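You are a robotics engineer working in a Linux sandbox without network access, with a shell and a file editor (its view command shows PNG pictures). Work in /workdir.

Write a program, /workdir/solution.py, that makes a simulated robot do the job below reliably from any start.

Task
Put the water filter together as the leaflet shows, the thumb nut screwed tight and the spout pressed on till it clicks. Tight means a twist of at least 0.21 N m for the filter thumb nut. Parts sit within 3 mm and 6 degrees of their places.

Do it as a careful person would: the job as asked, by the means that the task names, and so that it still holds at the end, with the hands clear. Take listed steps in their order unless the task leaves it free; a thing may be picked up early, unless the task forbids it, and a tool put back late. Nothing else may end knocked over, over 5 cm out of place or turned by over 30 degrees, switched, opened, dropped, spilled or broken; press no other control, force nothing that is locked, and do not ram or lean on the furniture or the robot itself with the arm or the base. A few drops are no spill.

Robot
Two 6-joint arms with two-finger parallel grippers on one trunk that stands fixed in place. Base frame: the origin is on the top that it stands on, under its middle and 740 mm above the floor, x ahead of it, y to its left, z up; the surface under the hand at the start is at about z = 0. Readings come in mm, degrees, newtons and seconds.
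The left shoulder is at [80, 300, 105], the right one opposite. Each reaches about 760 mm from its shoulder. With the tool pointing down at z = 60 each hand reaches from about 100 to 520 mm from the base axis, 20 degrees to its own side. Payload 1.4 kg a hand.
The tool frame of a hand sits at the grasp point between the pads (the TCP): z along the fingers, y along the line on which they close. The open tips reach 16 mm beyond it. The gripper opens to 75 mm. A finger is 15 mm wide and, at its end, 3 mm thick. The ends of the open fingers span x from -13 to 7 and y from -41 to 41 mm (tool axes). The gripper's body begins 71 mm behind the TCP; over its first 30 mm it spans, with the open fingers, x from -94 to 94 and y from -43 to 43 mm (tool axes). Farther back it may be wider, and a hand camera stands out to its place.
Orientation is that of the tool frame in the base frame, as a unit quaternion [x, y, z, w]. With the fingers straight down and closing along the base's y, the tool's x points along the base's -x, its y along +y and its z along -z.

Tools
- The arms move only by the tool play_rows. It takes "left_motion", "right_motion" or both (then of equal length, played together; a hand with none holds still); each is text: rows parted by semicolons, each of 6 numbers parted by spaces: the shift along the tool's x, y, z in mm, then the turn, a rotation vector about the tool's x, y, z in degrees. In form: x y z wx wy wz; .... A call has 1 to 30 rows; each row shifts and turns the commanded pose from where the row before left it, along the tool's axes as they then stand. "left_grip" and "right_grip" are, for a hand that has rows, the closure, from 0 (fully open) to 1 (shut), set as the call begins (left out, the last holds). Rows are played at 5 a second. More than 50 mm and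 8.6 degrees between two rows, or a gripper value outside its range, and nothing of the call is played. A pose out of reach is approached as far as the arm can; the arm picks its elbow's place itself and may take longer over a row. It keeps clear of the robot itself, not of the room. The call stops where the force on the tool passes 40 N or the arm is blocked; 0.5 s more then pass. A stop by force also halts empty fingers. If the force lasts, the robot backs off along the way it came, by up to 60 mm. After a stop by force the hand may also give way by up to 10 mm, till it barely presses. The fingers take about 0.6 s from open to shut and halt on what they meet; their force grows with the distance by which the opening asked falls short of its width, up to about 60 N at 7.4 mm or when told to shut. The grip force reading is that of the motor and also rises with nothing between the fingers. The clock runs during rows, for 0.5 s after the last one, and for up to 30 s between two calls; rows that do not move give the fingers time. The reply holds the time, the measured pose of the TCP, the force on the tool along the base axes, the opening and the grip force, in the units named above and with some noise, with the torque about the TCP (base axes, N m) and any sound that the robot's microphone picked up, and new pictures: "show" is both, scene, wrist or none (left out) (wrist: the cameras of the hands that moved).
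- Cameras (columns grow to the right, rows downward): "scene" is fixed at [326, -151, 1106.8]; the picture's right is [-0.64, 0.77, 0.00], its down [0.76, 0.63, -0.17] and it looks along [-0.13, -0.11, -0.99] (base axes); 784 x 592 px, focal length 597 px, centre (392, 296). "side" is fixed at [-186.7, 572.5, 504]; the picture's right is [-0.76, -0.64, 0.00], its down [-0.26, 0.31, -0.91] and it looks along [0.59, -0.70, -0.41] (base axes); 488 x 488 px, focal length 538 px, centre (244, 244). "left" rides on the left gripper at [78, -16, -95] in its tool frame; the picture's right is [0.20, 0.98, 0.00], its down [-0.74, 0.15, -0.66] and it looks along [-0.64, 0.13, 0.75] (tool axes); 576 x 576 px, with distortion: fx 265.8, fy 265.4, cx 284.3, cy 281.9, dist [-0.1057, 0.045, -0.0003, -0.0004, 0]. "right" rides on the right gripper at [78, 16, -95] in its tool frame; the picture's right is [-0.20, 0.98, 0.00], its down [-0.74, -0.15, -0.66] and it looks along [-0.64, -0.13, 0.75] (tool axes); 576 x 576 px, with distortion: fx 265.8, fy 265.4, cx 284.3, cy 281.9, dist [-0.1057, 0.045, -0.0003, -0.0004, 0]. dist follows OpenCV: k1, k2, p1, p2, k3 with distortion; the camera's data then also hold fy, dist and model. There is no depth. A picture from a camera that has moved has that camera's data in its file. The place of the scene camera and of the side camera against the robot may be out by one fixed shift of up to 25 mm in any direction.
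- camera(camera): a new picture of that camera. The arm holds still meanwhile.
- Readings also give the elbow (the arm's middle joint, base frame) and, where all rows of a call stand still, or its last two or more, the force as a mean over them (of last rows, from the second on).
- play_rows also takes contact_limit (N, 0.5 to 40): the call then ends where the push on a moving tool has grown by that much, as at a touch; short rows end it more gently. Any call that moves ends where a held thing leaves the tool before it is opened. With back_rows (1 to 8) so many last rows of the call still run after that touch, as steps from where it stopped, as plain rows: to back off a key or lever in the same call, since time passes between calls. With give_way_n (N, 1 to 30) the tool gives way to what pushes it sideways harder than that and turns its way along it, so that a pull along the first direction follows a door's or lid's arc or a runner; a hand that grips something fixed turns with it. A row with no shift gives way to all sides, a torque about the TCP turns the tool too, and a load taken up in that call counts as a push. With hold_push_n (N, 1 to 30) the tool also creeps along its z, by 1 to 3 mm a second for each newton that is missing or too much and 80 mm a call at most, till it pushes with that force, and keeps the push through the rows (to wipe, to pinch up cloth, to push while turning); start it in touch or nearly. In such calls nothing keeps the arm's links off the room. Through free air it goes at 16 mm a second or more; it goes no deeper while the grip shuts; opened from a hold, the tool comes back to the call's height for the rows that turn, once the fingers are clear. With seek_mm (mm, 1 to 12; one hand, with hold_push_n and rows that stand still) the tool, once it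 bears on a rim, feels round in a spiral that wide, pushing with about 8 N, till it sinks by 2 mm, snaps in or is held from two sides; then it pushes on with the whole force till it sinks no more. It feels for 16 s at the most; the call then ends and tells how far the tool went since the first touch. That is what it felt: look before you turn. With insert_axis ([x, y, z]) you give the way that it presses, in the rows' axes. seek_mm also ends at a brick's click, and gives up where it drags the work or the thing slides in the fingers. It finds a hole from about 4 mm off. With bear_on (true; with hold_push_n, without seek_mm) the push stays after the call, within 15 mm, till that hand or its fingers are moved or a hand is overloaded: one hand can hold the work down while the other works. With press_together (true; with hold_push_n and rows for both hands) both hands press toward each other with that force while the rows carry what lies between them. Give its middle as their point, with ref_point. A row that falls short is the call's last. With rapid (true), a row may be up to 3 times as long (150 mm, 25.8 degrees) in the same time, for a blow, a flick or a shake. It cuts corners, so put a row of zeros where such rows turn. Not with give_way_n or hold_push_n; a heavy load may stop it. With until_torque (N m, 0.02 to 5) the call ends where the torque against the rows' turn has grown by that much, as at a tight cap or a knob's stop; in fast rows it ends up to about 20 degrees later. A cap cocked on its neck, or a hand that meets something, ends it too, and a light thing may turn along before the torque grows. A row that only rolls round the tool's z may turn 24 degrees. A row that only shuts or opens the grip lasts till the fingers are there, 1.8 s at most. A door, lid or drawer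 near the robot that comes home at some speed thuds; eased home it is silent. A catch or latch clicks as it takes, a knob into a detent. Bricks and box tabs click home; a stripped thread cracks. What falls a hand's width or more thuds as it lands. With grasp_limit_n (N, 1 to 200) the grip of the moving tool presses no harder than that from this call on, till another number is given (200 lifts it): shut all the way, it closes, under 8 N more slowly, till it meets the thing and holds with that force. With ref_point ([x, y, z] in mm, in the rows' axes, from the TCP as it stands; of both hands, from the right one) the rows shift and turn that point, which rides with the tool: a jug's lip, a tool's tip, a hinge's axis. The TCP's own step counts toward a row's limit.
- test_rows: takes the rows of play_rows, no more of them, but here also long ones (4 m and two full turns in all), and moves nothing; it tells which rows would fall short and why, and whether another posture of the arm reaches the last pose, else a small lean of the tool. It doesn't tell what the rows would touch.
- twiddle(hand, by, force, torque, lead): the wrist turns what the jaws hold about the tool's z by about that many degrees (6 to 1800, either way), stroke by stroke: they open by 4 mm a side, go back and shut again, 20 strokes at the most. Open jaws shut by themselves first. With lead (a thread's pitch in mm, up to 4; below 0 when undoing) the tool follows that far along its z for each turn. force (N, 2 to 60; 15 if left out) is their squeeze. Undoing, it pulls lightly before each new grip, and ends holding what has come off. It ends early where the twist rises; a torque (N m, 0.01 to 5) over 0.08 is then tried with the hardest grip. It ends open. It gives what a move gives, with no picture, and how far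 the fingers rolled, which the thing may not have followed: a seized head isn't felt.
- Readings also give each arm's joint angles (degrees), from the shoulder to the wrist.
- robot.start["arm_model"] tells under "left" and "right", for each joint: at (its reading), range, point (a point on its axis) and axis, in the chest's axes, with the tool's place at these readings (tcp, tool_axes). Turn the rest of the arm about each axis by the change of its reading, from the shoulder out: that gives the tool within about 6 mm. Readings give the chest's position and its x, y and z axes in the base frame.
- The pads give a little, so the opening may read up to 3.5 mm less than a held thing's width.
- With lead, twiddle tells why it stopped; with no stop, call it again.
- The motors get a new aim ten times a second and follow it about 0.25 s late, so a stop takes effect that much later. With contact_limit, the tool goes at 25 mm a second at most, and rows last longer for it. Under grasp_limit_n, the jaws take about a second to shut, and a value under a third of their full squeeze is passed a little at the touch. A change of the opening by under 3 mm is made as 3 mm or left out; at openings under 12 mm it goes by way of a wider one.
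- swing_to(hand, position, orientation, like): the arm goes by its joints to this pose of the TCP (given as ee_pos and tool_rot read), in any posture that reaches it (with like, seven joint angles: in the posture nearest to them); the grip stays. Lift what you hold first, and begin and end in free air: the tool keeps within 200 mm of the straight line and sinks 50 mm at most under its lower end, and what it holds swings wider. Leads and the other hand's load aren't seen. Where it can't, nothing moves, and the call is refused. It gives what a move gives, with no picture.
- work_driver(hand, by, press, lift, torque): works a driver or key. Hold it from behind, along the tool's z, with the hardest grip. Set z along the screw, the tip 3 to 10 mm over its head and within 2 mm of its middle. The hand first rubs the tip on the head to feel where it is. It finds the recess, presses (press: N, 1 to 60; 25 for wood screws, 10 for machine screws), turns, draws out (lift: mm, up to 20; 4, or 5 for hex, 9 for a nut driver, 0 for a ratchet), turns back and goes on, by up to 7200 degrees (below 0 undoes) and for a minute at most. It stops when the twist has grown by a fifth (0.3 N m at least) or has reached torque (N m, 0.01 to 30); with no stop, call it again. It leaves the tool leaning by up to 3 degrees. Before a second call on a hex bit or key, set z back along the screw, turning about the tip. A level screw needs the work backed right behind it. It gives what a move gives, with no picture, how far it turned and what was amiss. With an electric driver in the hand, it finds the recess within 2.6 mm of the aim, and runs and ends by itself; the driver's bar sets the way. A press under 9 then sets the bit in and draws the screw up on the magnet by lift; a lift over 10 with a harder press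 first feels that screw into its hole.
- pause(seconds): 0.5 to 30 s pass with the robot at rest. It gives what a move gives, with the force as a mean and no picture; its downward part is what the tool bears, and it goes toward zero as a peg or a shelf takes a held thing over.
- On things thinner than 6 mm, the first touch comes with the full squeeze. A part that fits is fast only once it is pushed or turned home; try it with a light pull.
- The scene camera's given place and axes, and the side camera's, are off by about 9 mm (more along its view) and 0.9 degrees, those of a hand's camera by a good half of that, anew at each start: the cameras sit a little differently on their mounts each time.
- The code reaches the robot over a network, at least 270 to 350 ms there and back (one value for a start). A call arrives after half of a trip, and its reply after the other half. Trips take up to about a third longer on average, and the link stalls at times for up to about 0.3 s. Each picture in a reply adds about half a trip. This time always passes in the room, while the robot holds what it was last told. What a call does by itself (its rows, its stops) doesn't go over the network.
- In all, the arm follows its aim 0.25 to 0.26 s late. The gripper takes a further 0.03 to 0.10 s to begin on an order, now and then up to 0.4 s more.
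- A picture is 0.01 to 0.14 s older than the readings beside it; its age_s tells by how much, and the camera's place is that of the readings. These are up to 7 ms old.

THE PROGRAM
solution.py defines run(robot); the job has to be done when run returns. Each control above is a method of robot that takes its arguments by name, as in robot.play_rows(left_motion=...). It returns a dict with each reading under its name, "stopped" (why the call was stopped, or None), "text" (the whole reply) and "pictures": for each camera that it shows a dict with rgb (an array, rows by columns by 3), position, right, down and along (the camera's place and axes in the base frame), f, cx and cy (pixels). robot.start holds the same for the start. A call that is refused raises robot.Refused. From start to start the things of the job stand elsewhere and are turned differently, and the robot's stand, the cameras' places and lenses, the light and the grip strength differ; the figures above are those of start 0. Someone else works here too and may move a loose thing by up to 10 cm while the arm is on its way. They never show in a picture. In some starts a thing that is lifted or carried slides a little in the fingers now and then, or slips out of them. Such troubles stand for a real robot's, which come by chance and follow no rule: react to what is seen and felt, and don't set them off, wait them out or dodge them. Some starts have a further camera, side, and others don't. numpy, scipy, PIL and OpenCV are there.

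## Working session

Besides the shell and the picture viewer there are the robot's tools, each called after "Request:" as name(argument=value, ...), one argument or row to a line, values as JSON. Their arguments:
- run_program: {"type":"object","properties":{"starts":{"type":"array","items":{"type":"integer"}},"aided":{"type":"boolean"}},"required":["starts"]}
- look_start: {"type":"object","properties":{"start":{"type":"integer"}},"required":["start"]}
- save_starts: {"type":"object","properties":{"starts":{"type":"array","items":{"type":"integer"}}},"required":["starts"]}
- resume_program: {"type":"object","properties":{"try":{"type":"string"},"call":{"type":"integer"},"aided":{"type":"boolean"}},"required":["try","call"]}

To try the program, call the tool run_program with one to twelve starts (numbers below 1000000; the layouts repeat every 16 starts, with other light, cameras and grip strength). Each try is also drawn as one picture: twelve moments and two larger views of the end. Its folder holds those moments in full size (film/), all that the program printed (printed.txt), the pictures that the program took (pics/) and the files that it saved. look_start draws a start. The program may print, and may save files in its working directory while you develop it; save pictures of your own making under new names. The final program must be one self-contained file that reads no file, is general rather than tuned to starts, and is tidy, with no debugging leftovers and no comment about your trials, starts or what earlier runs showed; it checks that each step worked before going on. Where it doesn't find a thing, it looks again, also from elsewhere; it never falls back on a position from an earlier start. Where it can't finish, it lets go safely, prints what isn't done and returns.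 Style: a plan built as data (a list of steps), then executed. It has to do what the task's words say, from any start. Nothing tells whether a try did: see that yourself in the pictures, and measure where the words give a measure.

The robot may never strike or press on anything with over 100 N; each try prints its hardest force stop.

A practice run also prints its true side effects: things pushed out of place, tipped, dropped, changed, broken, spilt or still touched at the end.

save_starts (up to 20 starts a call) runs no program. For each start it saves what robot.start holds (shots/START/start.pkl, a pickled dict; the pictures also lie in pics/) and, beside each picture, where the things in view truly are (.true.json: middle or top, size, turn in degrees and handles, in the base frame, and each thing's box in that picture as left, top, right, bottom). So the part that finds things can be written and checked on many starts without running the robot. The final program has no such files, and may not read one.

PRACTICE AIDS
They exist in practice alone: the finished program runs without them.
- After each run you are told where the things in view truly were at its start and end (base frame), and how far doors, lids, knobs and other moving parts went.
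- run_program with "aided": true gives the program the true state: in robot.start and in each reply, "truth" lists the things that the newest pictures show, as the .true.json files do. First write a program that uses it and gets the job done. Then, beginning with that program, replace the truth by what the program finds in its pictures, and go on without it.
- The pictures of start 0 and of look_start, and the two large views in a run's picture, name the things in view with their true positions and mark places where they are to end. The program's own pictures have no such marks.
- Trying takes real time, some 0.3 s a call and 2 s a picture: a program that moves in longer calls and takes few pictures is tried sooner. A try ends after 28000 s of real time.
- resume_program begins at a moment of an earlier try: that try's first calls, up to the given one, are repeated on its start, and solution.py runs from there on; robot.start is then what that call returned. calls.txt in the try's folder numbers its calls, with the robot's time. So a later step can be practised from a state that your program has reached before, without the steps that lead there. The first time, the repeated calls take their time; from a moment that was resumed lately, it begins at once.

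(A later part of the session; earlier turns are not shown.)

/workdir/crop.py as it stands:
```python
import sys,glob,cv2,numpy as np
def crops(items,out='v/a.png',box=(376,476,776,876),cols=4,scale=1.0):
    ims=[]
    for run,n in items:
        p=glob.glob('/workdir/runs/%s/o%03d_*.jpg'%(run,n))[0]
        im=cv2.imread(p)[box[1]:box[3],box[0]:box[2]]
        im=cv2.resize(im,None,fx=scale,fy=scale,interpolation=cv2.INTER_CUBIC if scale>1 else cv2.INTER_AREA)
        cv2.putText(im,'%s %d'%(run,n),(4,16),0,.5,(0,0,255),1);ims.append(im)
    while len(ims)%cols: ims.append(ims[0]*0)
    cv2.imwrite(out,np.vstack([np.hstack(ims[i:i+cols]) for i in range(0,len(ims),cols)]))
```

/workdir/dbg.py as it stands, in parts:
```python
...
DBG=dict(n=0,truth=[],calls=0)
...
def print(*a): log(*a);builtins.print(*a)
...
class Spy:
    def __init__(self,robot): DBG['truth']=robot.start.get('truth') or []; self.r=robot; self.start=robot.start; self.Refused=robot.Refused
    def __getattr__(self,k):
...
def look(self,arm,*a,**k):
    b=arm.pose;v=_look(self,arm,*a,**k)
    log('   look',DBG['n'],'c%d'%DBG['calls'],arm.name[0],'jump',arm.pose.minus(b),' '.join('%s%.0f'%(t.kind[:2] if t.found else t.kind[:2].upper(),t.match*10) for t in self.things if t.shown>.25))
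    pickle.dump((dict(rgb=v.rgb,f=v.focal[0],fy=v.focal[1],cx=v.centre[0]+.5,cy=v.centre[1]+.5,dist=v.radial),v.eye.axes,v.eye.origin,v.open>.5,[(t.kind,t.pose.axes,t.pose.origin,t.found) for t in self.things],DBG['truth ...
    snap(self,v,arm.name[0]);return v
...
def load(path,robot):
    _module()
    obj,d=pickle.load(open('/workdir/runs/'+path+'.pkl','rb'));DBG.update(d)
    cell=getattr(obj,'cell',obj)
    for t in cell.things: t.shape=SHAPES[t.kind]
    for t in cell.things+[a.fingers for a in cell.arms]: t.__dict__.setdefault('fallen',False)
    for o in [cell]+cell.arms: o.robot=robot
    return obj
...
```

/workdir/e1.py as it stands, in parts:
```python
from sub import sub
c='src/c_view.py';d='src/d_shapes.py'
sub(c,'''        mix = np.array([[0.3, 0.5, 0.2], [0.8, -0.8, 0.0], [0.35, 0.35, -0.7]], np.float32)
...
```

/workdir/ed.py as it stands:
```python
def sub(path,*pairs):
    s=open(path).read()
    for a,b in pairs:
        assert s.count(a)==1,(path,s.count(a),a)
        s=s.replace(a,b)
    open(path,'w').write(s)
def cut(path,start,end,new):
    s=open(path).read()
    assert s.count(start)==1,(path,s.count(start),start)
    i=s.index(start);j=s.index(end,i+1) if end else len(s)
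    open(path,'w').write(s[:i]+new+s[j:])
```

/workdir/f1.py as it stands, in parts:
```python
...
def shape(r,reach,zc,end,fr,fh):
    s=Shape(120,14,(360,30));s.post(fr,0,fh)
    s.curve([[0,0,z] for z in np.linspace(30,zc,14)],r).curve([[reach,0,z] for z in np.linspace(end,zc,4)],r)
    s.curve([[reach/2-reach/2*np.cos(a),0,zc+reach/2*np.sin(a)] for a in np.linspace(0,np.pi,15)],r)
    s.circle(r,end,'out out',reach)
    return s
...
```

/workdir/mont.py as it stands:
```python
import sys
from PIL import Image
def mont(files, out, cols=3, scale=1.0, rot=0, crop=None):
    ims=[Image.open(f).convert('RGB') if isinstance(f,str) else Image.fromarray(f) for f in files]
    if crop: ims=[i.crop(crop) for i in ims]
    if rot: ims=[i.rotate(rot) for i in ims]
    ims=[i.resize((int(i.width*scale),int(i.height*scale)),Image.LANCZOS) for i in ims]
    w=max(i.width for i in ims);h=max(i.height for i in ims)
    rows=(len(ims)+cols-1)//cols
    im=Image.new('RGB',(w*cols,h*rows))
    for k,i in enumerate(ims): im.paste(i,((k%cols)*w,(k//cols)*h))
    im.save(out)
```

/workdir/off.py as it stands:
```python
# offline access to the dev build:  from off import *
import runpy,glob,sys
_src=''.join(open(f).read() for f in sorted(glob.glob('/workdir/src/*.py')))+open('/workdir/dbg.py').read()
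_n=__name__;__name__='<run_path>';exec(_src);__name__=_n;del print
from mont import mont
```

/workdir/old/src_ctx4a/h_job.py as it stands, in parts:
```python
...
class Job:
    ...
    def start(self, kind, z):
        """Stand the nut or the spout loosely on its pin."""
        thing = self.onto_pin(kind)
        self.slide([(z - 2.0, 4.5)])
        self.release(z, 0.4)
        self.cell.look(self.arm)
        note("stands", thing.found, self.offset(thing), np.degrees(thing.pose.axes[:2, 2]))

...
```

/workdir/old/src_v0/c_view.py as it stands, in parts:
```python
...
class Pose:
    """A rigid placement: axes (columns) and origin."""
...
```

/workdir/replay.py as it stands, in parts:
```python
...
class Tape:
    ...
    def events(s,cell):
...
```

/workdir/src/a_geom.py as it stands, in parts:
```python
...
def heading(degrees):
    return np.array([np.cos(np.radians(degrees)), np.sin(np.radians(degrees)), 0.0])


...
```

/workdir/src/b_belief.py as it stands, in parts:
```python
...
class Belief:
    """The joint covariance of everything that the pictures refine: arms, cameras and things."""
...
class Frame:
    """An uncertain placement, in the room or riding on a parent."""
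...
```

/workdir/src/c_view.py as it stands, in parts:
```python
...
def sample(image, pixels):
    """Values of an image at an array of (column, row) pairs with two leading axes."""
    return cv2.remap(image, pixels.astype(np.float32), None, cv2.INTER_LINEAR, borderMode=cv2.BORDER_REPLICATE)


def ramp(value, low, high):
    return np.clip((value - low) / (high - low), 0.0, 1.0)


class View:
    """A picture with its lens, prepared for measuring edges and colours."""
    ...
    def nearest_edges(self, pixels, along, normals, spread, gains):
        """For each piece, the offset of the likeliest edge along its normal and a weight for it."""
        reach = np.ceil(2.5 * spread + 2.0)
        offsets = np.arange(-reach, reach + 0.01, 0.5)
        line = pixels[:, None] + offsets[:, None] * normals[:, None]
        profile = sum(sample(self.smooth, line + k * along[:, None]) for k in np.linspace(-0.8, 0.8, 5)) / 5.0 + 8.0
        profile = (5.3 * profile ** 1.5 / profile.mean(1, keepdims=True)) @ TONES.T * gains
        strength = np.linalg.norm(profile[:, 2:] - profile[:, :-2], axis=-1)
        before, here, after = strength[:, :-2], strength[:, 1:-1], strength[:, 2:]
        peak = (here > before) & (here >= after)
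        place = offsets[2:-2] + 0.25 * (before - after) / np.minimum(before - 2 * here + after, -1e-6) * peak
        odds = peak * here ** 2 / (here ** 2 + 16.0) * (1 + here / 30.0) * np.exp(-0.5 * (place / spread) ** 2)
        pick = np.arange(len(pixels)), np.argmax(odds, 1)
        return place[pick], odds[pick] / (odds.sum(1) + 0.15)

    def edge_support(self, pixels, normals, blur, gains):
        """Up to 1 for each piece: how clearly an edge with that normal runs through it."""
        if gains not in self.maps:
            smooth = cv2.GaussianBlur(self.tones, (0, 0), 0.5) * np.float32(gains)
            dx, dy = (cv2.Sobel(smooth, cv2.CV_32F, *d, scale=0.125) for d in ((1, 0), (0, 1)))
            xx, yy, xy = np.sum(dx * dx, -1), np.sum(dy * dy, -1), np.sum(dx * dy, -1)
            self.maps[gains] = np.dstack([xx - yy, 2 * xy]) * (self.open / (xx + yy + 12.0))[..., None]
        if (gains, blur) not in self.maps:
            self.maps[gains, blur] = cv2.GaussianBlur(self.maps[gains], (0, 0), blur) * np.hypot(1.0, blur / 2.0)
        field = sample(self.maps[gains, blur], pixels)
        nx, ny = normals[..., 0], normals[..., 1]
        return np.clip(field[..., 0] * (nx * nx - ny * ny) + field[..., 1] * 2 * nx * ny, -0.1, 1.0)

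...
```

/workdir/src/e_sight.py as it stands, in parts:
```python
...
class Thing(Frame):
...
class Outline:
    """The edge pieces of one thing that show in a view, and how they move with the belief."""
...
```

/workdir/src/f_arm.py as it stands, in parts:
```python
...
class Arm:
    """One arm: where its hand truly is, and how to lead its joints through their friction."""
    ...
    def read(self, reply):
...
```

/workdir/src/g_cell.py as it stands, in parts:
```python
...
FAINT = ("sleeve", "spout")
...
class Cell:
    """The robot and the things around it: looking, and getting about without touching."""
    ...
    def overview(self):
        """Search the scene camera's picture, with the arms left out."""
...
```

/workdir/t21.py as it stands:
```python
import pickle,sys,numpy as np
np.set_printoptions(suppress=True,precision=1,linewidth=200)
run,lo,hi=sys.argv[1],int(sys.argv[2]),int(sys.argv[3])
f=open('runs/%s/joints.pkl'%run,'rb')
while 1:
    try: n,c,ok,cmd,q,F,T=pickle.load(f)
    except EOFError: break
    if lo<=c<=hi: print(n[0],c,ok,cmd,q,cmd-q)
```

Request:
run_program(
  starts=[16,19],
  aided=true,
)

```text
start 16: the program ran to its end; ended at 1597 s after 593 calls; force stops 0; side effects: none; picture: runs/030_start16/film.png
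truly, at the start (base frame, mm): filter base middle [348.0, -243.0, 82.0], turned -57.0 degrees; seal ring middle [220.0, 124.0, 15.0], turned -89.0 degrees; strainer disc middle [260.0, -472.0, 17.0], turned -90.0 degrees; carbon cartridge middle [380.0, -540.0, 21.0], turned -90.0 degrees; strainer disc middle [260.0, -540.0, 17.0], turned -90.0 degrees; resin cartridge middle [380.0, -608.0, 21.0], turned -90.0 degrees; strainer disc middle [260.0, -608.0, 17.0], turned -90.0 degrees; mineral cartridge middle [380.0, -472.0, 21.0], turned -90.0 degrees; filter sleeve middle [380.0, 127.0, 64.0], turned -89.0 degrees; filter lid middle [296.0, 70.0, 14.0], turned -89.0 degrees; filter thumb nut middle [222.0, 14.0, 16.0], turned -89.0 degrees; filter spout middle [360.0, 12.0, 66.0], turned -179.0 degrees; cartridge tray middle [330.0, -540.0, 9.0], turned -90.0 degrees; small washing tub middle [315.0, -780.0, 45.0], turned -90.0 degrees; small yellow t-shirt middle [326.0, -788.0, 36.0], its own corners (two of the hem, then the upper outer ends) [[301.0, -836.0, 5.0], [309.0, -768.0, 5.0], [294.0, -704.0, 5.0], [367.0, -833.0, 5.0]], the middle of its top edge [344.0, -728.0, 40.0], 19% lying open; housing tray middle [296.0, 70.0, 10.0], turned -89.0 degrees
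truly, at the end (base frame, mm): filter base middle [348.0, -243.0, 82.0], turned -58.0 degrees; seal ring middle [337.0, -226.0, 24.0], turned -127.0 degrees; strainer disc middle [337.0, -226.0, 26.0], turned -32.0 degrees; carbon cartridge middle [337.0, -226.0, 44.0], turned -34.0 degrees; strainer disc middle [337.0, -226.0, 62.0], turned -28.0 degrees; resin cartridge middle [337.0, -226.0, 81.0], turned -29.0 degrees; strainer disc middle [337.0, -225.0, 99.0], turned -22.0 degrees; mineral cartridge middle [337.0, -225.0, 118.0], turned -48.0 degrees; filter sleeve middle [337.0, -225.0, 84.0], turned -131.0 degrees; filter lid middle [337.0, -225.0, 144.0], turned -132.0 degrees; filter thumb nut middle [337.0, -226.0, 162.0], turned 159.0 degrees; filter spout middle [385.0, -302.0, 86.0], turned -58.0 degrees; cartridge tray middle [330.0, -538.0, 9.0], turned -91.0 degrees; orange flannel middle [30.0, 652.0, 234.0], its own corners [[26.0, 789.0, 144.0], [20.0, 525.0, 144.0], [31.0, 525.0, 149.0], [39.0, 782.0, 149.0]], 8% lying open; housing tray middle [296.0, 71.0, 10.0], turned -89.0 degrees; small washing tub middle [315.0, -780.0, 45.0], turned -90.0 degrees
fit the seal ring: EMULATED SLIP
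fit the first strainer disc: EMULATED SLIP
fit the first strainer disc: EMULATED SLIP
fit the resin cartridge: EMULATED SLIP
fit the third strainer disc: EMULATED SLIP
fit the sleeve: EMULATED SLIP
fit the lid: EMULATED SLIP
set the thumb nut on the rod: EMULATED SLIP
set the spout on its nipple: EMULATED SLIP
DONE t 1597

start 19: the program ran to its end; ended at 228 s after 63 calls; force stops 0; side effects: none; picture: runs/030_start19/film.png
truly, at the start (base frame, mm): filter base middle [326.0, 80.0, 82.0], turned 178.0 degrees; seal ring middle [206.0, 420.0, 15.0], turned -76.0 degrees; strainer disc middle [260.0, -172.0, 17.0], turned -90.0 degrees; carbon cartridge middle [380.0, -240.0, 21.0], turned -90.0 degrees; strainer disc middle [260.0, -240.0, 17.0], turned -90.0 degrees; resin cartridge middle [380.0, -308.0, 21.0], turned -90.0 degrees; strainer disc middle [260.0, -308.0, 17.0], turned -90.0 degrees; mineral cartridge middle [380.0, -172.0, 21.0], turned -90.0 degrees; filter sleeve middle [361.0, 457.0, 64.0], turned -76.0 degrees; filter lid middle [291.0, 384.0, 14.0], turned -76.0 degrees; filter thumb nut middle [231.0, 313.0, 16.0], turned -76.0 degrees; filter spout middle [366.0, 340.0, 66.0], turned -166.0 degrees; cartridge tray middle [330.0, -240.0, 9.0], turned -90.0 degrees; housing tray middle [291.0, 384.0, 10.0], turned -76.0 degrees; filter leaflet middle [569.0, 158.0, 133.0], turned -90.0 degrees; small yellow t-shirt middle [326.0, -488.0, 36.0], its own corners (two of the hem, then the upper outer ends) [[301.0, -536.0, 5.0], [309.0, -468.0, 5.0], [294.0, -404.0, 5.0], [367.0, -533.0, 5.0]], the middle of its top edge [344.0, -428.0, 40.0], 19% lying open
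truly, at the end (base frame, mm): filter base middle [326.0, 80.0, 82.0], turned 178.0 degrees; seal ring middle [206.0, 420.0, 15.0], turned -76.0 degrees; strainer disc middle [260.0, -172.0, 17.0], turned -90.0 degrees; carbon cartridge middle [380.0, -240.0, 21.0], turned -90.0 degrees; strainer disc middle [260.0, -240.0, 17.0], turned -90.0 degrees; resin cartridge middle [380.0, -308.0, 21.0], turned -90.0 degrees; strainer disc middle [260.0, -308.0, 17.0], turned -90.0 degrees; mineral cartridge middle [380.0, -172.0, 21.0], turned -90.0 degrees; filter sleeve middle [361.0, 457.0, 64.0], turned -76.0 degrees; filter lid middle [291.0, 384.0, 14.0], turned -76.0 degrees; filter thumb nut middle [231.0, 313.0, 16.0], turned -76.0 degrees; filter spout middle [366.0, 340.0, 66.0], turned -166.0 degrees; housing tray middle [291.0, 384.0, 10.0], turned -76.0 degrees; small yellow t-shirt middle [326.0, -488.0, 36.0], its own corners (two of the hem, then the upper outer ends) [[301.0, -536.0, 5.0], [309.0, -468.0, 5.0], [294.0, -404.0, 5.0], [367.0, -533.0, 5.0]], the middle of its top edge [344.0, -428.0, 40.0], 19% lying open; small washing tub middle [315.0, -480.0, 45.0], turned -90.0 degrees; cartridge tray middle [330.0, -240.0, 9.0], turned -90.0 degrees
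STOPPED 0 Trouble('the spout is nowhere to be seen')
```

```bash
cd /workdir && cut -c1-150 runs/030_start19/log.txt | head -50; ls runs/030_start19/o*.jpg | wc -l
```

```text
== step 0 find the parts call 0 t 0 cpu 0
   spotted base 0.85 [349.1  97.6  -0. ] 179
   spotted tray 0.80 [284.4 411.7  -0. ] 106
   spotted tray 0.79 [ 338.  -213.8   -0. ] 91
   spotted mineral cartridge 0.96 [ 387.2 -154.4    6. ] 0
   spotted lid 0.96 [288.6 401.8   6. ] 0
   spotted resin cartridge 0.96 [ 389.9 -290.7    6. ] 0
   spotted disc 0.91 [ 269.9 -292.3   13. ] -0
   spotted disc 0.91 [ 268.8 -224.1   13. ] -0
   spotted disc 0.90 [ 267.7 -155.8   13. ] -0
   spotted nut 0.76 [229.7 329.8   6. ] 0
   spotted carbon cartridge 0.73 [ 389.1 -221.8    6. ] 0
   spotted lid 0.91 [293.6 381.    6. ] -0
   spotted ring 0.90 [205.5 413.   13. ] 0
   spotted sleeve 0.65 [367.7 459.7   6. ] 0
   look 0 c7 l jump [ 3.5 -1.3 10.6 -1.3 -3.8  3.7] tr9 LI6 nu7
   look 1 c9 l jump [-1.5 -2.6 -2.6 -0.  -0.4 -0.7] tr5 li10 nu7 ri9 sl7
   look 2 c12 l jump [ 3.8  0.3  0.2  0.4 -0.3 -0.9] ba8 tr6 li9 nu7 ri7 sl7
   look 3 c16 r jump [ 8.8 -3.1  7.  -0.6 -4.7  3.8] tr5 mi8 re10 di10 di6 di6 ca10
   look 4 c18 r jump [-0.7 -1.   2.2 -0.7 -0.6 -0.4] tr10 mi9 re10 di10 di10 di10 ca8
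   look 5 c21 r jump [ 1.7 -1.4 -1.2 -0.6  0.2  0.2] tr10 mi9 re10 di10 di10 di9 ca8
   spotted nut 0.70 [237.3 309.5   6. ] 0
   look 6 c24 l jump [ 0.3 -0.4 -0.8 -0.2  0.1 -0. ] tr6 li10 NU4 ri7 sl6
   look 7 c27 l jump [ 0.3  0.5  0.3  0.3 -0.1  0.1] tr6 li10 nu7 ri9 sl7
   look 8 c30 l jump [ 0.9 -0.4 -0.3 -0.  -0.1 -0.1] ba9 tr7 li9 nu8 ri8 sl7
   look 9 c35 r jump [-0.4  0.1  0.1 -0.   0.1 -0. ] ba7 tr10 mi9 re10 di10 di10 di9 ca10
   look 10 c37 r jump [ 0.3  0.9  0.1  0.2 -0.1  0.1] tr10 mi10 re10 di10 di10 di9 ca9
   look 11 c40 r jump [-0.  -0.6 -0.5 -0.3  0.1 -0. ] tr9 mi10 re9 di10 di10 di10 ca9
   look 12 c45 l jump [ 1.  -3.7  0.  -0.3  0.2 -0.3] ba8
   look 13 c48 l jump [ 1.2 -0.5 -0.4  0.1  0.1 -0.1] ba8 tr7 li10 sl9
   look 14 c51 l jump [-0.3  1.  -0.5  0.   0.2  0.1] tr5 li10 ri9 sl9
   look 15 c55 r jump [ 0.6  0.  -0.3 -0.2 -0.1  0.2] ba7 tr10 mi9 re9 di10 di9 di9 ca10
   look 16 c58 r jump [-0.1  0.1 -0.1  0.   0.   0.1] tr9 mi6 re10 di9 di8 di9 ca10
   look 17 c61 r jump [-0.5 -0.4 -0.6  0.1  0.2 -0.1] tr9 mi10 re10 di10 ca10
STOPPED 0 Trouble('the spout is nowhere to be seen')
saved fail at call 61
18
```

```bash
cd /workdir && grep -v "^   to\|wind\|nut True" runs/030_start16/log.txt | awk '/== step 1 /{p=1} p' | grep -E "spotted|SLIP|in hand|step|gap" | cut -c1-110 | head -70; awk '/== step 13/{p=1} p' runs/030_start16/log.txt | cut -c1-150 | tail -n +9 | head -50
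```

```text
== step 1 fit the seal ring call 25 t 107 cpu 17
   gap 4.8
fit the seal ring: EMULATED SLIP
   spotted ring 0.94 [228.5 122.9  12.9] -0
   gap 4.8
   in hand [-0.4 -0.9 -4.3  7.5 -3.7  1.2] [ 0.6 -7.2]
== step 2 fit the first strainer disc call 68 t 227 cpu 21
   gap 42.4
fit the first strainer disc: EMULATED SLIP
   spotted disc 0.94 [ 281.2 -469.4   13. ] -0
   gap 42.4
fit the first strainer disc: EMULATED SLIP
   spotted disc 0.98 [ 277.8 -537.1   13.4] -1
   gap 42.8
   in hand [-0.9 -0.   0.  -0.4  0.1  0.3] [-1.2  0.5]
== step 3 fit the carbon cartridge call 120 t 361 cpu 25
   gap 43.2
   in hand [ 1.6  0.7 -0.  -2.1  2.5 -1. ] [ 0. -2.]
== step 4 fit the second strainer disc call 139 t 407 cpu 27
   gap 42.0
   in hand [ 0.2  0.  -0.   0.3 -2.8  0.8] [-0.6  0.8]
== step 5 fit the resin cartridge call 164 t 476 cpu 30
   gap 42.8
fit the resin cartridge: EMULATED SLIP
   spotted resin cartridge 0.94 [ 393.6 -603.6    6. ] 0
   gap 42.4
   in hand [-0.4 -0.1 -0.9 -0.9  2.2 -2.1] [ 0.2 -0.9]
== step 6 fit the third strainer disc call 200 t 560 cpu 34
   gap 43.2
fit the third strainer disc: EMULATED SLIP
   spotted disc 0.98 [ 282.1 -598.4   14.5] 0
   gap 43.2
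   in hand [-0.2  0.   1.2 -0.3 -1.7  0.1] [-0.5  0.7]
== step 7 fit the mineral cartridge call 240 t 666 cpu 37
   gap 43.6
   in hand [ 0.4  0.1 -0.2  0.3  3.4  1.7] [ 1.1 -0.2]
== step 8 fit the sleeve call 259 t 708 cpu 39
   gap 55.6
fit the sleeve: EMULATED SLIP
   spotted sleeve 0.54 [381.4 118.3   6. ] 0
   gap 55.2
   in hand [-2.4 -0.8  1.6  0.1 -2.  -0.5] [-0.   0.3]
== step 9 fit the lid call 299 t 815 cpu 43
   gap 57.6
fit the lid: EMULATED SLIP
   spotted lid 0.96 [305.1  71.9   6. ] -0
   spotted nut 0.63 [232.2  14.9   6. ] 0
   gap 57.6
   in hand [-0.7 -0.2  1.5  0.2  0.5 -1.1] [-0.8 -0.5]
== step 10 set the thumb nut on the rod call 331 t 889 cpu 47
   gap 30.4
set the thumb nut on the rod: EMULATED SLIP
   spotted nut 0.73 [231.9  15.4   6. ] 0
   gap 30.4
   in hand [-0.3  0.  -0.   0.1 -3.  -1. ] [-0.6 -0.2]
== step 11 run the thumb nut down call 363 t 962 cpu 51
== step 12 screw the thumb nut tight call 441 t 1177 cpu 60
== step 13 set the spout on its nipple call 477 t 1253 cpu 61
   gap 6.8
set the spout on its nipple: EMULATED SLIP
   spotted spout 0.39 [372.5  23.6  14.2] -146
   spotted spout 0.42 [369.2  26.2  17.6] -147
   gap 6.4
   in hand [-0.1  0.4  1.6 -0.3  0.9 -0.1] [-25.8  51.1]
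== step 14 press the spout on call 547 t 1483 cpu 81
   gap 6.8
   gap 7.2
   gap 7.2
== step 15 take the hands clear call 592 t 1591 cpu 86
set the spout on its nipple: EMULATED SLIP
   look 132 c506 l jump [-0.7  0.3  0.  -0.1  0.1 -0. ] ba8 tr10 li8 mi9 re9 di10 di8 ca7 nu8 sl8
   spotted spout 0.39 [372.5  23.6  14.2] -146
   look 133 c509 l jump [ 0.2 -0.8  0.3 -0.1 -0.1 -0.1] tr10
   look 134 c511 l jump [-0.4 -0.2  0.2 -0.   0.1 -0.1] tr10 sp5
   look 135 c515 l jump [ 0.1  0.3  0.2  0.1 -0.1 -0. ] ba7 tr10 li7 mi9 re9 di10 di10 ca8 nu8 sl9 SP5
   look 136 c517 l jump [-0.7 -0.2 -0.2  0.1  0.1 -0.1] ba8 tr10 li10 mi10 re9 di10 di9 sl8
   spotted spout 0.42 [369.2  26.2  17.6] -147
   look 137 c520 l jump [-0.  -0.2  0.3 -0.1 -0.  -0.1] tr10
   choose spout [ -92.3  -38.9  -65.5  -74.7  -92.6  -38.5  -16.1  -73.8  -91.   -40.1  -16.1  -68.4 -103.9  -43.7  -16.2 -117.4 -123.1  -24.4  -32.6 
  -48.3]
   look 138 c524 r jump [ 0.5  0.3  0.5  0.1 -0.1 -0. ] tr8 sp7
   look 139 c526 r jump [ 0.1 -0.2  0.4 -0.  -0.  -0. ] tr8 sp6
   at [-1.5 -1.3  0.8 -0.4  0.  -5.9]
   gap 6.4
   look 140 c532 r jump [ 0.   0.3  0.   0.1 -0.  -0. ] tr8 sp6
   slid? True 0.61 -> 0.78 [-0.9 -0.1  0.8 -0.7  0.2  0.2]
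   in hand [-0.1  0.4  1.6 -0.3  0.9 -0.1] [-25.8  51.1]
   look 141 c535 r jump [-0.   0.2 -0.  -0.1 -0.   0.1] li7 mi7 re9 di10 di9 ca8 nu7 SL5 sp6
   slid? True 0.60 -> 0.69 [ 0.1  0.   0.5 -0.4  1.3  0.9]
   to 47.0 c536 [ 65.6 -30.1  46.9] sd [0.7 1.1 0.4] tilt [-0.3 -0.7] F [-2.8  2.5  1.1]
   look 142 c537 r jump [-0.1  0.2 -0.1 -0.1 -0.   0. ] ba5 li7 mi8 re8 di10 di9 ca8 nu8 sl6 SP4
   slid? True 0.42 -> 0.65 [-1.2 -0.1  0.6 -0.8 -0.5  0.1]
   to 30.0 c538 [ 65.5 -29.6  32.4] sd [0.7 1.3 0.4] tilt [ 0.3 -1.1] F [-3.7  1.8  2.5]
   look 143 c539 r jump [ 0.   0.1  0.2 -0.  -0.1  0. ] ba7 li5 mi8 re8 RI4 di10 di8 ca7 nu6 sl6 sp6
   slid? False 0.63 -> 0.55 [ 0. -0. -0.  0.  0. -0.]
   to 30.0 c540 [ 65.6 -29.3  31.6] sd [0.7 1.2 0.3] tilt [ 0.8 -1.1] F [-0.2  0.5  0.1]
   look 144 c544 r jump [ 0.1 -0.2 -0.1  0.  -0.  -0.1] li9 MI5 re6 nu8 sl9
   look 145 c547 r jump [-0.5 -0.4 -0.5 -0.   0.1 -0.1] ba7 li8 mi8 re7 ri7 di6 di8 di7 CA5 nu8 sl9 sp8
   seat True 0.82 [ 0.2 -0.1 26.9]
saved p13 at call 547
== step 14 press the spout on call 547 t 1483 cpu 81
   spout yaw -149.5 right 0.6 0.7000000000000002 180.0 11.999999999999988
   look 146 c550 r jump [-0.4  0.7 -0.2  0.1  0.1  0.1] tr10 ba8 li7 nu9 sp8
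   look 147 c552 r jump [ 0.2  0.2 -0.5  0.   0.  -0. ] tr9 ba9 LI5 nu8 sp6
   at [ 0.1  0.5  0.8  0.1  0.4 -0.5]
   gap 6.8
   look 148 c556 r jump [-0.   0.4  0.2  0.1 -0.   0.1] tr10 ba9 li7 nu7
   slid? False 0.00 -> 0.00 [-0.   0.  -1.5  0.  -0.   0. ]
   look 149 c558 r jump [ 0.3 -0.4  0.1 -0.1  0.1  0. ] ba8 li7 mi9 re8 ri7 di10 di10 di7 ca6 nu7 SL5 sp8
   turned [ 0.6 -0.8 28. ] -59.4 [0.6 0.5] [-5.1  0.2  0.2]
   turned [ 0.6 -0.8 28. ] -59.4 [0.6 0.5] [-5.1  0.2  0.2]
   look 150 c561 r jump [-0.2  0.2 -0.1  0.1  0.1 -0. ] ba8 li9 mi8 re7 ri7 di6 di9 di8 ca5 nu9 sl9 sp7
   seat True 0.75 [ 0.5  0.  26.9]
   spout yaw -59.2 right 1.0 2.4019662822285226 0.0 6.000000000000026
   look 151 c564 r jump [ 0.3  0.2  0.3 -0.  -0.1  0.1] tr9 ba9 li7 RI4 nu9 sp8
   look 152 c566 r jump [ 0.2  0.   0.   0.  -0.  -0. ] tr9 ba9 li8 nu9 sp8
   at [-0.6 -0.3 -1.  -0.1 -0.1  0.2]
   gap 7.2
   look 153 c569 r jump [ 0.3  0.1  0.1  0.1 -0.1 -0. ] tr9 ba7 li8 mi8 re7 RI5 di7 di9 DI3 ca6 NU5 SL5 sp9
```

```bash
cd /workdir && python3 -c "
from crop import *
crops([('030_start19',n) for n in (0,1,2,7)],box=(76,276,1076,1152),cols=2,scale=0.8)"
```

```text
(no output)
```

View /workdir/v/a.png

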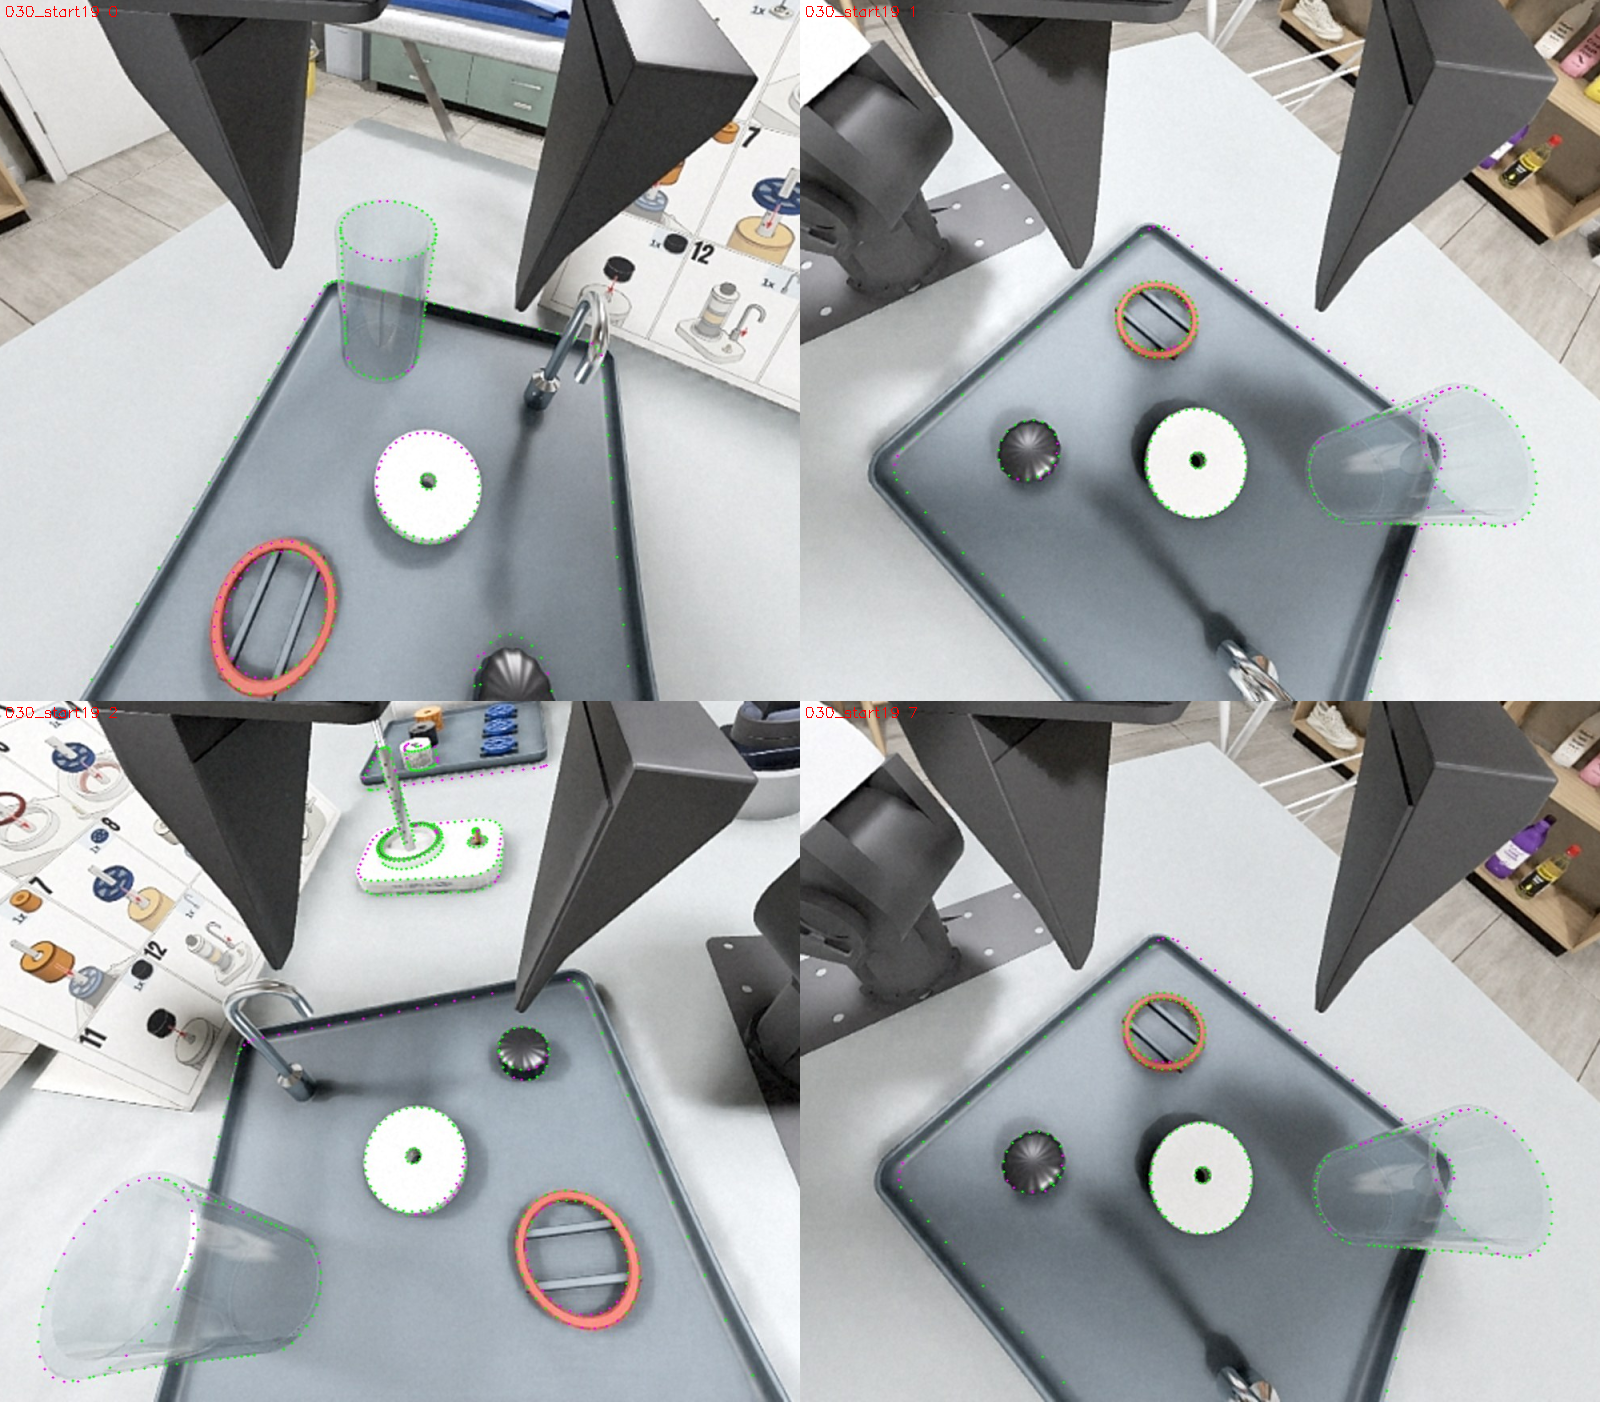

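```bash
cd /workdir && cat replay.py | head -40; ls runs/030_start19/pics | head -8; cat runs/030_start19/pics/$(ls runs/030_start19/pics | grep json | tail -1) | tr -d ' \n' | cut -c1-600; echo; for d in runs/0[123]*; do n=$(ls $d/pics 2>/dev/null | wc -l); [ $n -gt 0 ] && echo -n "$(basename $d):$n "; done; ls runs/*/rec*.pkl 2>/dev/null | wc -l; df -h /workdir | tail -1; du -sh runs shots
```

```text
from off import *
import json,re
from PIL import Image
class Tape:
    def __init__(s,d):
        n=int(d.split('start')[-1]);s.start=pickle.load(open(f'/workdir/shots/{n}/start.pkl','rb'));s.d=d
        fh=open(d+'/joints.pkl','rb');s.J={}
        while True:
            try: r=pickle.load(fh);s.J[r[1]]=r
            except EOFError: break
        s.pics=[f for f in sorted(glob.glob(d+'/pics/*.png')) if '/000_' not in f]
        s.kinds=[l.split()[-1] for l in open(d+'/calls.txt') if l.strip()]
        s.truth=pickle.load(open(sorted(glob.glob(d+'/v*.pkl'))[-1],'rb'))[-1]
    def pic(s,f):
        j=json.load(open(f[:-4]+'.json'));k=f[:-4].split('_')[-1];p=dict(s.start['pictures'][k]);p['rgb']=np.array(Image.open(f).convert('RGB'));return p
    def camera(s,camera): return {'pictures':{'scene':s.now}}
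    def events(s,cell):
        pics=list(s.pics);last={}
        for c,kind in enumerate(s.kinds,1):
            if kind=='camera':
                s.now=s.pic(pics.pop(0));yield None
            else:
                name,_,ok,cmd,q,F,T=s.J[c];arm=[a for a in cell.arms if a.name==name][0];p=Kinematics.forward(q)
                rep={name+'_tool_rot':Rotation.from_matrix(p.axes).as_quat(),name+'_ee_pos':p.origin+arm.stand,name+'_finger_gap':75.,name+'_ft_force':F,name+'_torque':T}
                look=name in last and np.allclose(last[name],cmd) and pics and name in pics[0];last[name]=cmd
                if look: rep['pictures']={name:s.pic(pics.pop(0))}
                arm.moved(rep)
                if look: yield arm
000_left.json
000_left.png
000_right.json
000_right.png
000_scene.json
000_scene.png
000_side.json
000_side.png
{"position":[152.1,-301.7,301.4],"right":[0.5793,0.8041,0.1335],"down":[0.2722,-0.3452,0.8981],"along":[0.7683,-0.484,-0.4189],"f":265.8,"cx":284.3,"cy":281.9,"fy":265.4,"dist":[-0.1057,0.045,-0.0003,-0.0004,0],"model":"radial","age_s":0.027}

030_start16:330 030_start19:62 0
/dev/vda        252G  6.0G   76G   8% /
4.2G	runs
189M	shots
```

```bash
cd /workdir && cat r1.py | head -30; ls runs/030_start19/pics | tr '\n' ' ' | sed 's/[0-9a-z_]*.json //g'; ls shots | wc -l; ls shots/19
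```

```text
from off import *
import json
class R: pass
for s in range(16):
    r=R();r.start=pickle.load(open(f'shots/{s}/start.pkl','rb'));cell=Cell(r)
    T=[t for t in json.load(open(f'shots/{s}/pics/000_scene.true.json'))['things'] if t['name']=='filter base']
    b=truth_pose(T[0]);tgt=bearing(b.axes[:,0]);n=b([72,0,26])
    arm=cell.nearest_arm(n);rad=bearing(n-arm.stand)
    out=[]
    for p in (6,12,20,28):
        ok=[a for a in range(-180,180,5) if min(cell.ease(arm,Pose(turn(EZ,rad+a),n+[0,0,dz])*pinch(attitude(0,p),[0,0,92])) for dz in (0,20))>2]
        out.append((p,(min(ok),max(ok),len(ok)*5) if ok else None))
    rb=b.origin-arm.stand;o2=[]
    for p in (8,12,18,24,30):
        ok=[a for a in range(-180,180,5) if min(cell.ease(arm,pinch(attitude(bearing(rb)+a,p),b([0,0,z]))) for z in (162,172))>2]
        o2.append((p,(min(ok),max(ok)) if ok else None))
    print(s,arm.name[0],'r %.0f tgt-rad %.0f'%(np.linalg.norm((n-arm.stand)[:2]),wrap(tgt-rad)),out,'\n      nut r %.0f'%np.linalg.norm(rb[:2]),o2)
000_left.png 000_right.png 000_scene.png 000_side.png 007_scene.png 010_left.png 013_left.png 018_left.png 024_right.png 027_right.png 032_right.png 036_left.png 040_left.png 045_left.png 046_scene.png 051_right.png 054_right.png 058_right.png 059_scene.png 063_scene.png 064_left.png 066_scene.png 067_left.png 069_scene.png 070_left.png 074_scene.png 075_right.png 077_scene.png 078_right.png 080_scene.png 081_right.png 32
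pics
start.pkl
```

```bash
cd /workdir && cat >> replay.py <<'E'
def play(d,limit=99,hook=None):
    global log
    T=Tape('/workdir/runs/'+d);DBG.update(n=0,truth=T.truth);os.chdir('/tmp')
    Arm.send=lambda *a,**k:True
    cell=Cell(T)
    for k,arm in enumerate(T.events(cell)):
        if hook: hook(cell,arm,k)
        cell.look(arm) if arm else cell.overview()
        if k+1>=limit: break
    return cell
E
cat > t27.py <<'E'
exec(open('off.py').read());exec(open('replay.py').read().replace('from off import *',''))
log=builtins.print
_rs=rough_step;_rf=refine
def rough_step(cover,view,lines):
    s=_rs(cover,view,lines);log('    rough',[l.thing.kind[:2] for l in lines],'px',np.array([np.sqrt(np.mean(np.sum((l.motion@s)**2,1))) for l in lines]),'sd',np.array([np.sqrt(np.mean(np.einsum('kan,nm,kam->k',l.motion,cover,l.motion))) for l in lines]));return s
def refine(b,v,things,*a):
    r=_rf(b,v,things,*a);log('      refine',[(t.kind[:2],round(float(t.match),2)) for t in things]);return r
def hook(cell,arm,k):
    global log
    log=builtins.print if k==1 else (lambda *a:None)
cell=play('030_start19',2,hook)
E
OMP_NUM_THREADS=1 python3 t27.py
```

```text
(no output)
```

```bash
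cd /workdir && head -8 runs/030_start19/calls.txt; python3 t21.py 030_start19 1 9; ls -la runs/030_start19/joints.pkl
```

```text
1 3.0 s play_rows
2 6.4 s play_rows
3 9.2 s play_rows
4 13.9 s play_rows
5 14.2 s camera
6 22.2 s play_rows
7 23.2 s play_rows
8 31.3 s play_rows
l 1 True [ 0.1 11.3 64.5 85.2 -2.3  1.1] [-0.1 12.7 65.4 84.2 -1.5  1.2] [ 0.2 -1.4 -0.9  1.1 -0.8 -0.1]
l 2 True [ 26.2 -24.   95.   79.4   1.5  -0.5] [ 25.2 -23.4  94.1  80.4   1.4   0.8] [ 1.  -0.6  0.8 -1.   0.1 -1.3]
r 3 True [-0.2 11.8 63.9 85.5  2.3 -1. ] [ 0.2 13.1 64.6 84.2  1.4 -0.9] [-0.4 -1.3 -0.8  1.3  0.8 -0.1]
r 4 True [-69.6 -24.3  95.   79.5  -2.    0.2] [-69.6 -23.1  93.3  81.3  -1.7   0. ] [ 0.  -1.2  1.7 -1.7 -0.3  0.1]
l 6 True [23.6  1.2 88.2 85.1 -0.5 -9.1] [24.1 -0.1 89.8 83.9 -0.2 -8.2] [-0.6  1.3 -1.6  1.2 -0.3 -0.9]
l 7 True [23.6  1.1 88.2 85.1 -0.6 -9.1] [24.1 -0.1 89.8 83.9 -0.2 -8.2] [-0.5  1.2 -1.6  1.2 -0.4 -0.8]
l 8 True [ 38.5 -27.9 115.7  79.9  -2.4  89.7] [ 38.3 -27.2 114.6  80.9  -1.8  88.5] [ 0.2 -0.7  1.1 -1.  -0.6  1.1]
l 9 True [ 38.6 -27.9 115.7  79.9  -2.4  89.5] [ 38.3 -27.2 114.6  80.9  -1.8  88.5] [ 0.3 -0.7  1.1 -1.  -0.6  1. ]
-rw-r--r-- 1 agent agent 21355 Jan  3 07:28 runs/030_start19/joints.pkl
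```

```bash
cd /workdir && python3 - <<'E'
from ed import *
sub('replay.py',("look=name in last and np.allclose(last[name],cmd) and pics and name in pics[0];last[name]=cmd","look=c in s.looks"),
("s.start=pickle.load(open(f'/workdir/shots/{n}/start.pkl','rb'));s.d=d","s.start=pickle.load(open(d+'/start.pkl' if os.path.exists(d+'/start.pkl') else f'/workdir/shots/{n}/start.pkl','rb'));s.d=d;s.looks=set(map(int,re.findall(r'look \\d+ c(\\d+)',open(d+'/log.txt').read())))"))
sub('dbg.py',("self.r=robot; self.start","pickle.dump(dict(robot.start),open('start.pkl','wb')); self.r=robot; self.start"))
E
OMP_NUM_THREADS=1 python3 t27.py
```

```text
    rough ['fi'] px [12.4] sd [15.7]
      refine [('fi', 0.99)]
      refine [('fi', 1.0)]
    rough ['tr', 'li', 'nu'] px [27.1 25.9 41.9] sd [34.4 32.6 51.2]
      refine [('tr', 0.41), ('li', 0.87), ('nu', 0.4)]
    rough ['tr'] px [25.3] sd [34.4]
      refine [('tr', 0.95)]
    rough ['li'] px [9.] sd [2.]
      refine [('li', 0.52)]
    rough ['nu'] px [6.7] sd [3.4]
      refine [('nu', 0.74)]
    rough ['li'] px [7.2] sd [6.4]
      refine [('li', 0.56)]
      refine [('tr', 0.93), ('nu', 0.73)]
      refine [('li', 0.57)]
   spotted lid 0.91 [293.6 381.    6. ] -0
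      refine [('ri', 0.4)]
   spotted ring 0.90 [205.5 413.   13. ] 0
      refine [('sl', 0.82)]
   spotted sleeve 0.65 [367.7 459.7   6. ] 0
   look 0 c0 l jump [ 3.5 -1.3 10.6 -1.3 -3.8  3.7] tr9 LI6 nu7
```

```bash
cd /workdir && python3 - <<'E'
from ed import *
sub('src/c_view.py',
('''        odds = peak * here ** 2 / (here ** 2 + 16.0) * (1 + here / 30.0) * np.exp(-0.5 * (place / spread) ** 2)
''','''        clear = np.maximum(here ** 2 - GRAIN * sample(self.slopes(gains)[1], pixels[:, None]), 0.0)
        odds = peak * clear / (clear + FLOOR) * (1 + here / 30.0) * np.exp(-0.5 * (place / spread) ** 2)
'''),
('''TONES = ''','''GRAIN, FLOOR, PATCH = 4.0, 16.0, 9
TONES = '''))
cut('src/c_view.py','''    def edge_support(''','''        field = sample(''','''    def slopes(self, gains):
        """Maps of the edges' doubled direction, and of the grain: the energy of slopes that follow no edge."""
        if gains not in self.maps:
            smooth = cv2.GaussianBlur(self.tones, (0, 0), 0.5) * np.float32(gains)
            dx, dy = (cv2.Sobel(smooth, cv2.CV_32F, *d, scale=0.125) for d in ((1, 0), (0, 1)))
            tensor = np.dstack([np.sum(dx * dx - dy * dy, -1), np.sum(2 * dx * dy, -1), np.sum(dx * dx + dy * dy, -1)])
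            a, b, energy = cv2.split(cv2.GaussianBlur(tensor, (0, 0), 3.0))
            grain = cv2.erode(energy - np.hypot(a, b), np.ones((PATCH, PATCH), np.uint8))
            self.maps[gains] = tensor[..., :2] * (self.open / (tensor[..., 2] + 12.0))[..., None], grain
        return self.maps[gains]

    def edge_support(self, pixels, normals, blur, gains):
        """Up to 1 for each piece: how clearly an edge with that normal runs through it."""
        if (gains, blur) not in self.maps:
            self.maps[gains, blur] = cv2.GaussianBlur(self.slopes(gains)[0], (0, 0), blur) * np.hypot(1.0, blur / 2.0)
''')
E
cat > t28.py <<'E'
exec(open('off.py').read())
import collections
rng=np.random.default_rng(0)
files=[]
for d in sorted(glob.glob('runs/02[689]_*')+glob.glob('runs/03*')):
    f=sorted(glob.glob(d+'/v*.pkl'));rng.shuffle(f);files+=f[:10]
VAR=eval(sys.argv[1]);R=collections.defaultdict(list);G=collections.defaultdict(list)
for f in files:
    try: pic,ax,o,op,things,truth=pickle.load(open(f,'rb'))
    except Exception: continue
    b=Belief();cam=Frame(b,Pose(ax,o),np.zeros(6));v=View(pic,cam);v.open=op.astype(np.float32)
    T=[Thing(b,k,Pose(a,p),np.zeros(6)) for k,a,p,_ in things]
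    g=np.median(v.slopes((1.,1.,1.))[1]);G[f.split('/')[1]].append(g)
    for t,(k,a,p,found) in zip(T,things):
        if not found or k=='ribs': continue
        sh=heading(rng.uniform(0,360))
        for d in (0,1):
            t.local=Pose(a,p+d*sh*(18 if k!='sleeve' else 40));l=Outline(v,t,[x for x in T if x is t or d==0])
            if l.count<16 or l.share<.3: break
            for GRAIN,FLOOR,PATCH in VAR:
                key=(PATCH,);v.maps=v.__dict__.setdefault('mm',{}).setdefault(key,{})
                off,w=v.nearest_edges(l.pixels,l.along,l.normals,.8,t.shape.gains)
                R[GRAIN,FLOOR,PATCH].append((k,d,g,np.mean((abs(off)<.96)*ramp(w,.2,.6))))
        t.local=Pose(a,p)
print({k[4:]:round(float(np.median(x)),2) for k,x in G.items()})
np.set_printoptions(precision=2)
for var,r in R.items():
    print(var)
    for name,sel in (('clean',lambda k,g:g<.25 and k not in FAINT),('grainy',lambda k,g:g>=.25 and k not in FAINT),('sleeve',lambda k,g:k=='sleeve'),('spout',lambda k,g:k=='spout'),('base',lambda k,g:k=='base'),('nut',lambda k,g:k=='nut')):
        a,c=([m for k,dd,g,m in r if dd==d and sel(k,g)] for d in (0,1))
        print('  %-7s'%name,len(a),np.percentile(a,[2,10,50]),np.percentile(c,[50,90,98]),"d' %.2f"%((np.mean(a)-np.mean(c))/np.sqrt((np.var(a)+np.var(c))/2)))
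E
time OMP_NUM_THREADS=1 python3 t28.py "[(0,16,9),(4,16,9),(8,16,9),(8,8,9),(16,8,9),(4,8,1)]"
```

```text
{'start0': 0.43, 'start4': 0.66, 'start7': 1.26, 'start1': 0.4, 'start2': 0.39, 'start3': 0.37, 'start5': 0.31, 'start6': 0.58, 'start8': 0.49, 'start10': 0.33, 'start11': 0.43, 'start12': 1.49, 'start13': 0.34, 'start14': 0.29, 'start15': 0.91, 'start9': 0.32, 'start16': 0.69, 'start19': 1.06}
(0, 16, 9)
  clean   42 [0.65 0.75 0.94] [0.15 0.31 0.41] d' 7.09
  grainy  796 [0.61 0.73 0.91] [0.19 0.33 0.43] d' 6.59
  sleeve  69 [0.38 0.49 0.66] [0.26 0.38 0.46] d' 3.31
  spout   82 [0.69 0.77 0.86] [0.24 0.34 0.41] d' 7.62
  base    105 [0.63 0.7  0.8 ] [0.19 0.27 0.34] d' 9.08
  nut     78 [0.54 0.62 0.81] [0.21 0.34 0.38] d' 5.64
(4, 16, 9)
  clean   42 [0.65 0.75 0.94] [0.1  0.21 0.28] d' 8.49
  grainy  796 [0.59 0.71 0.9 ] [0.12 0.23 0.38] d' 7.28
  sleeve  69 [0.25 0.36 0.58] [0.13 0.21 0.27] d' 3.78
  spout   82 [0.58 0.66 0.78] [0.16 0.25 0.31] d' 8.55
  base    105 [0.6  0.67 0.77] [0.12 0.19 0.28] d' 10.50
  nut     78 [0.53 0.6  0.76] [0.1  0.19 0.22] d' 7.13
(8, 16, 9)
  clean   42 [0.64 0.75 0.93] [0.08 0.17 0.23] d' 8.98
  grainy  796 [0.58 0.68 0.88] [0.09 0.2  0.35] d' 7.05
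  sleeve  69 [0.22 0.3  0.52] [0.08 0.15 0.2 ] d' 3.81
  spout   82 [0.52 0.57 0.71] [0.12 0.21 0.25] d' 8.23
  base    105 [0.58 0.64 0.74] [0.1  0.17 0.26] d' 10.52
  nut     78 [0.4  0.58 0.74] [0.07 0.15 0.2 ] d' 6.84
(8, 8, 9)
  clean   42 [0.64 0.75 0.93] [0.08 0.18 0.24] d' 8.91
  grainy  796 [0.58 0.69 0.88] [0.1  0.21 0.36] d' 7.08
  sleeve  69 [0.22 0.31 0.52] [0.09 0.15 0.21] d' 3.80
  spout   82 [0.52 0.57 0.72] [0.13 0.21 0.26] d' 8.16
  base    105 [0.58 0.65 0.75] [0.1  0.18 0.26] d' 10.58
  nut     78 [0.4  0.58 0.74] [0.07 0.15 0.2 ] d' 6.79
(16, 8, 9)
  clean   42 [0.59 0.69 0.9 ] [0.06 0.15 0.2 ] d' 7.99
  grainy  796 [0.52 0.63 0.84] [0.07 0.18 0.34] d' 6.41
  sleeve  69 [0.14 0.21 0.45] [0.06 0.12 0.15] d' 3.13
  spout   82 [0.37 0.45 0.58] [0.08 0.17 0.2 ] d' 6.18
  base    105 [0.48 0.61 0.69] [0.08 0.13 0.23] d' 10.13
  nut     78 [0.35 0.53 0.67] [0.04 0.12 0.18] d' 6.57
(4, 8, 1)
  clean   42 [0.6  0.67 0.88] [0.07 0.17 0.22] d' 7.34
  grainy  796 [0.51 0.61 0.84] [0.08 0.18 0.33] d' 6.13
  sleeve  69 [0.17 0.27 0.45] [0.07 0.14 0.18] d' 3.36
  spout   82 [0.28 0.36 0.5 ] [0.08 0.15 0.17] d' 5.10
  base    105 [0.5  0.58 0.68] [0.09 0.14 0.22] d' 9.51
  nut     78 [0.32 0.46 0.65] [0.04 0.12 0.17] d' 5.44
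real	0m41.098s
user	0m37.975s
sys	0m1.776s
```

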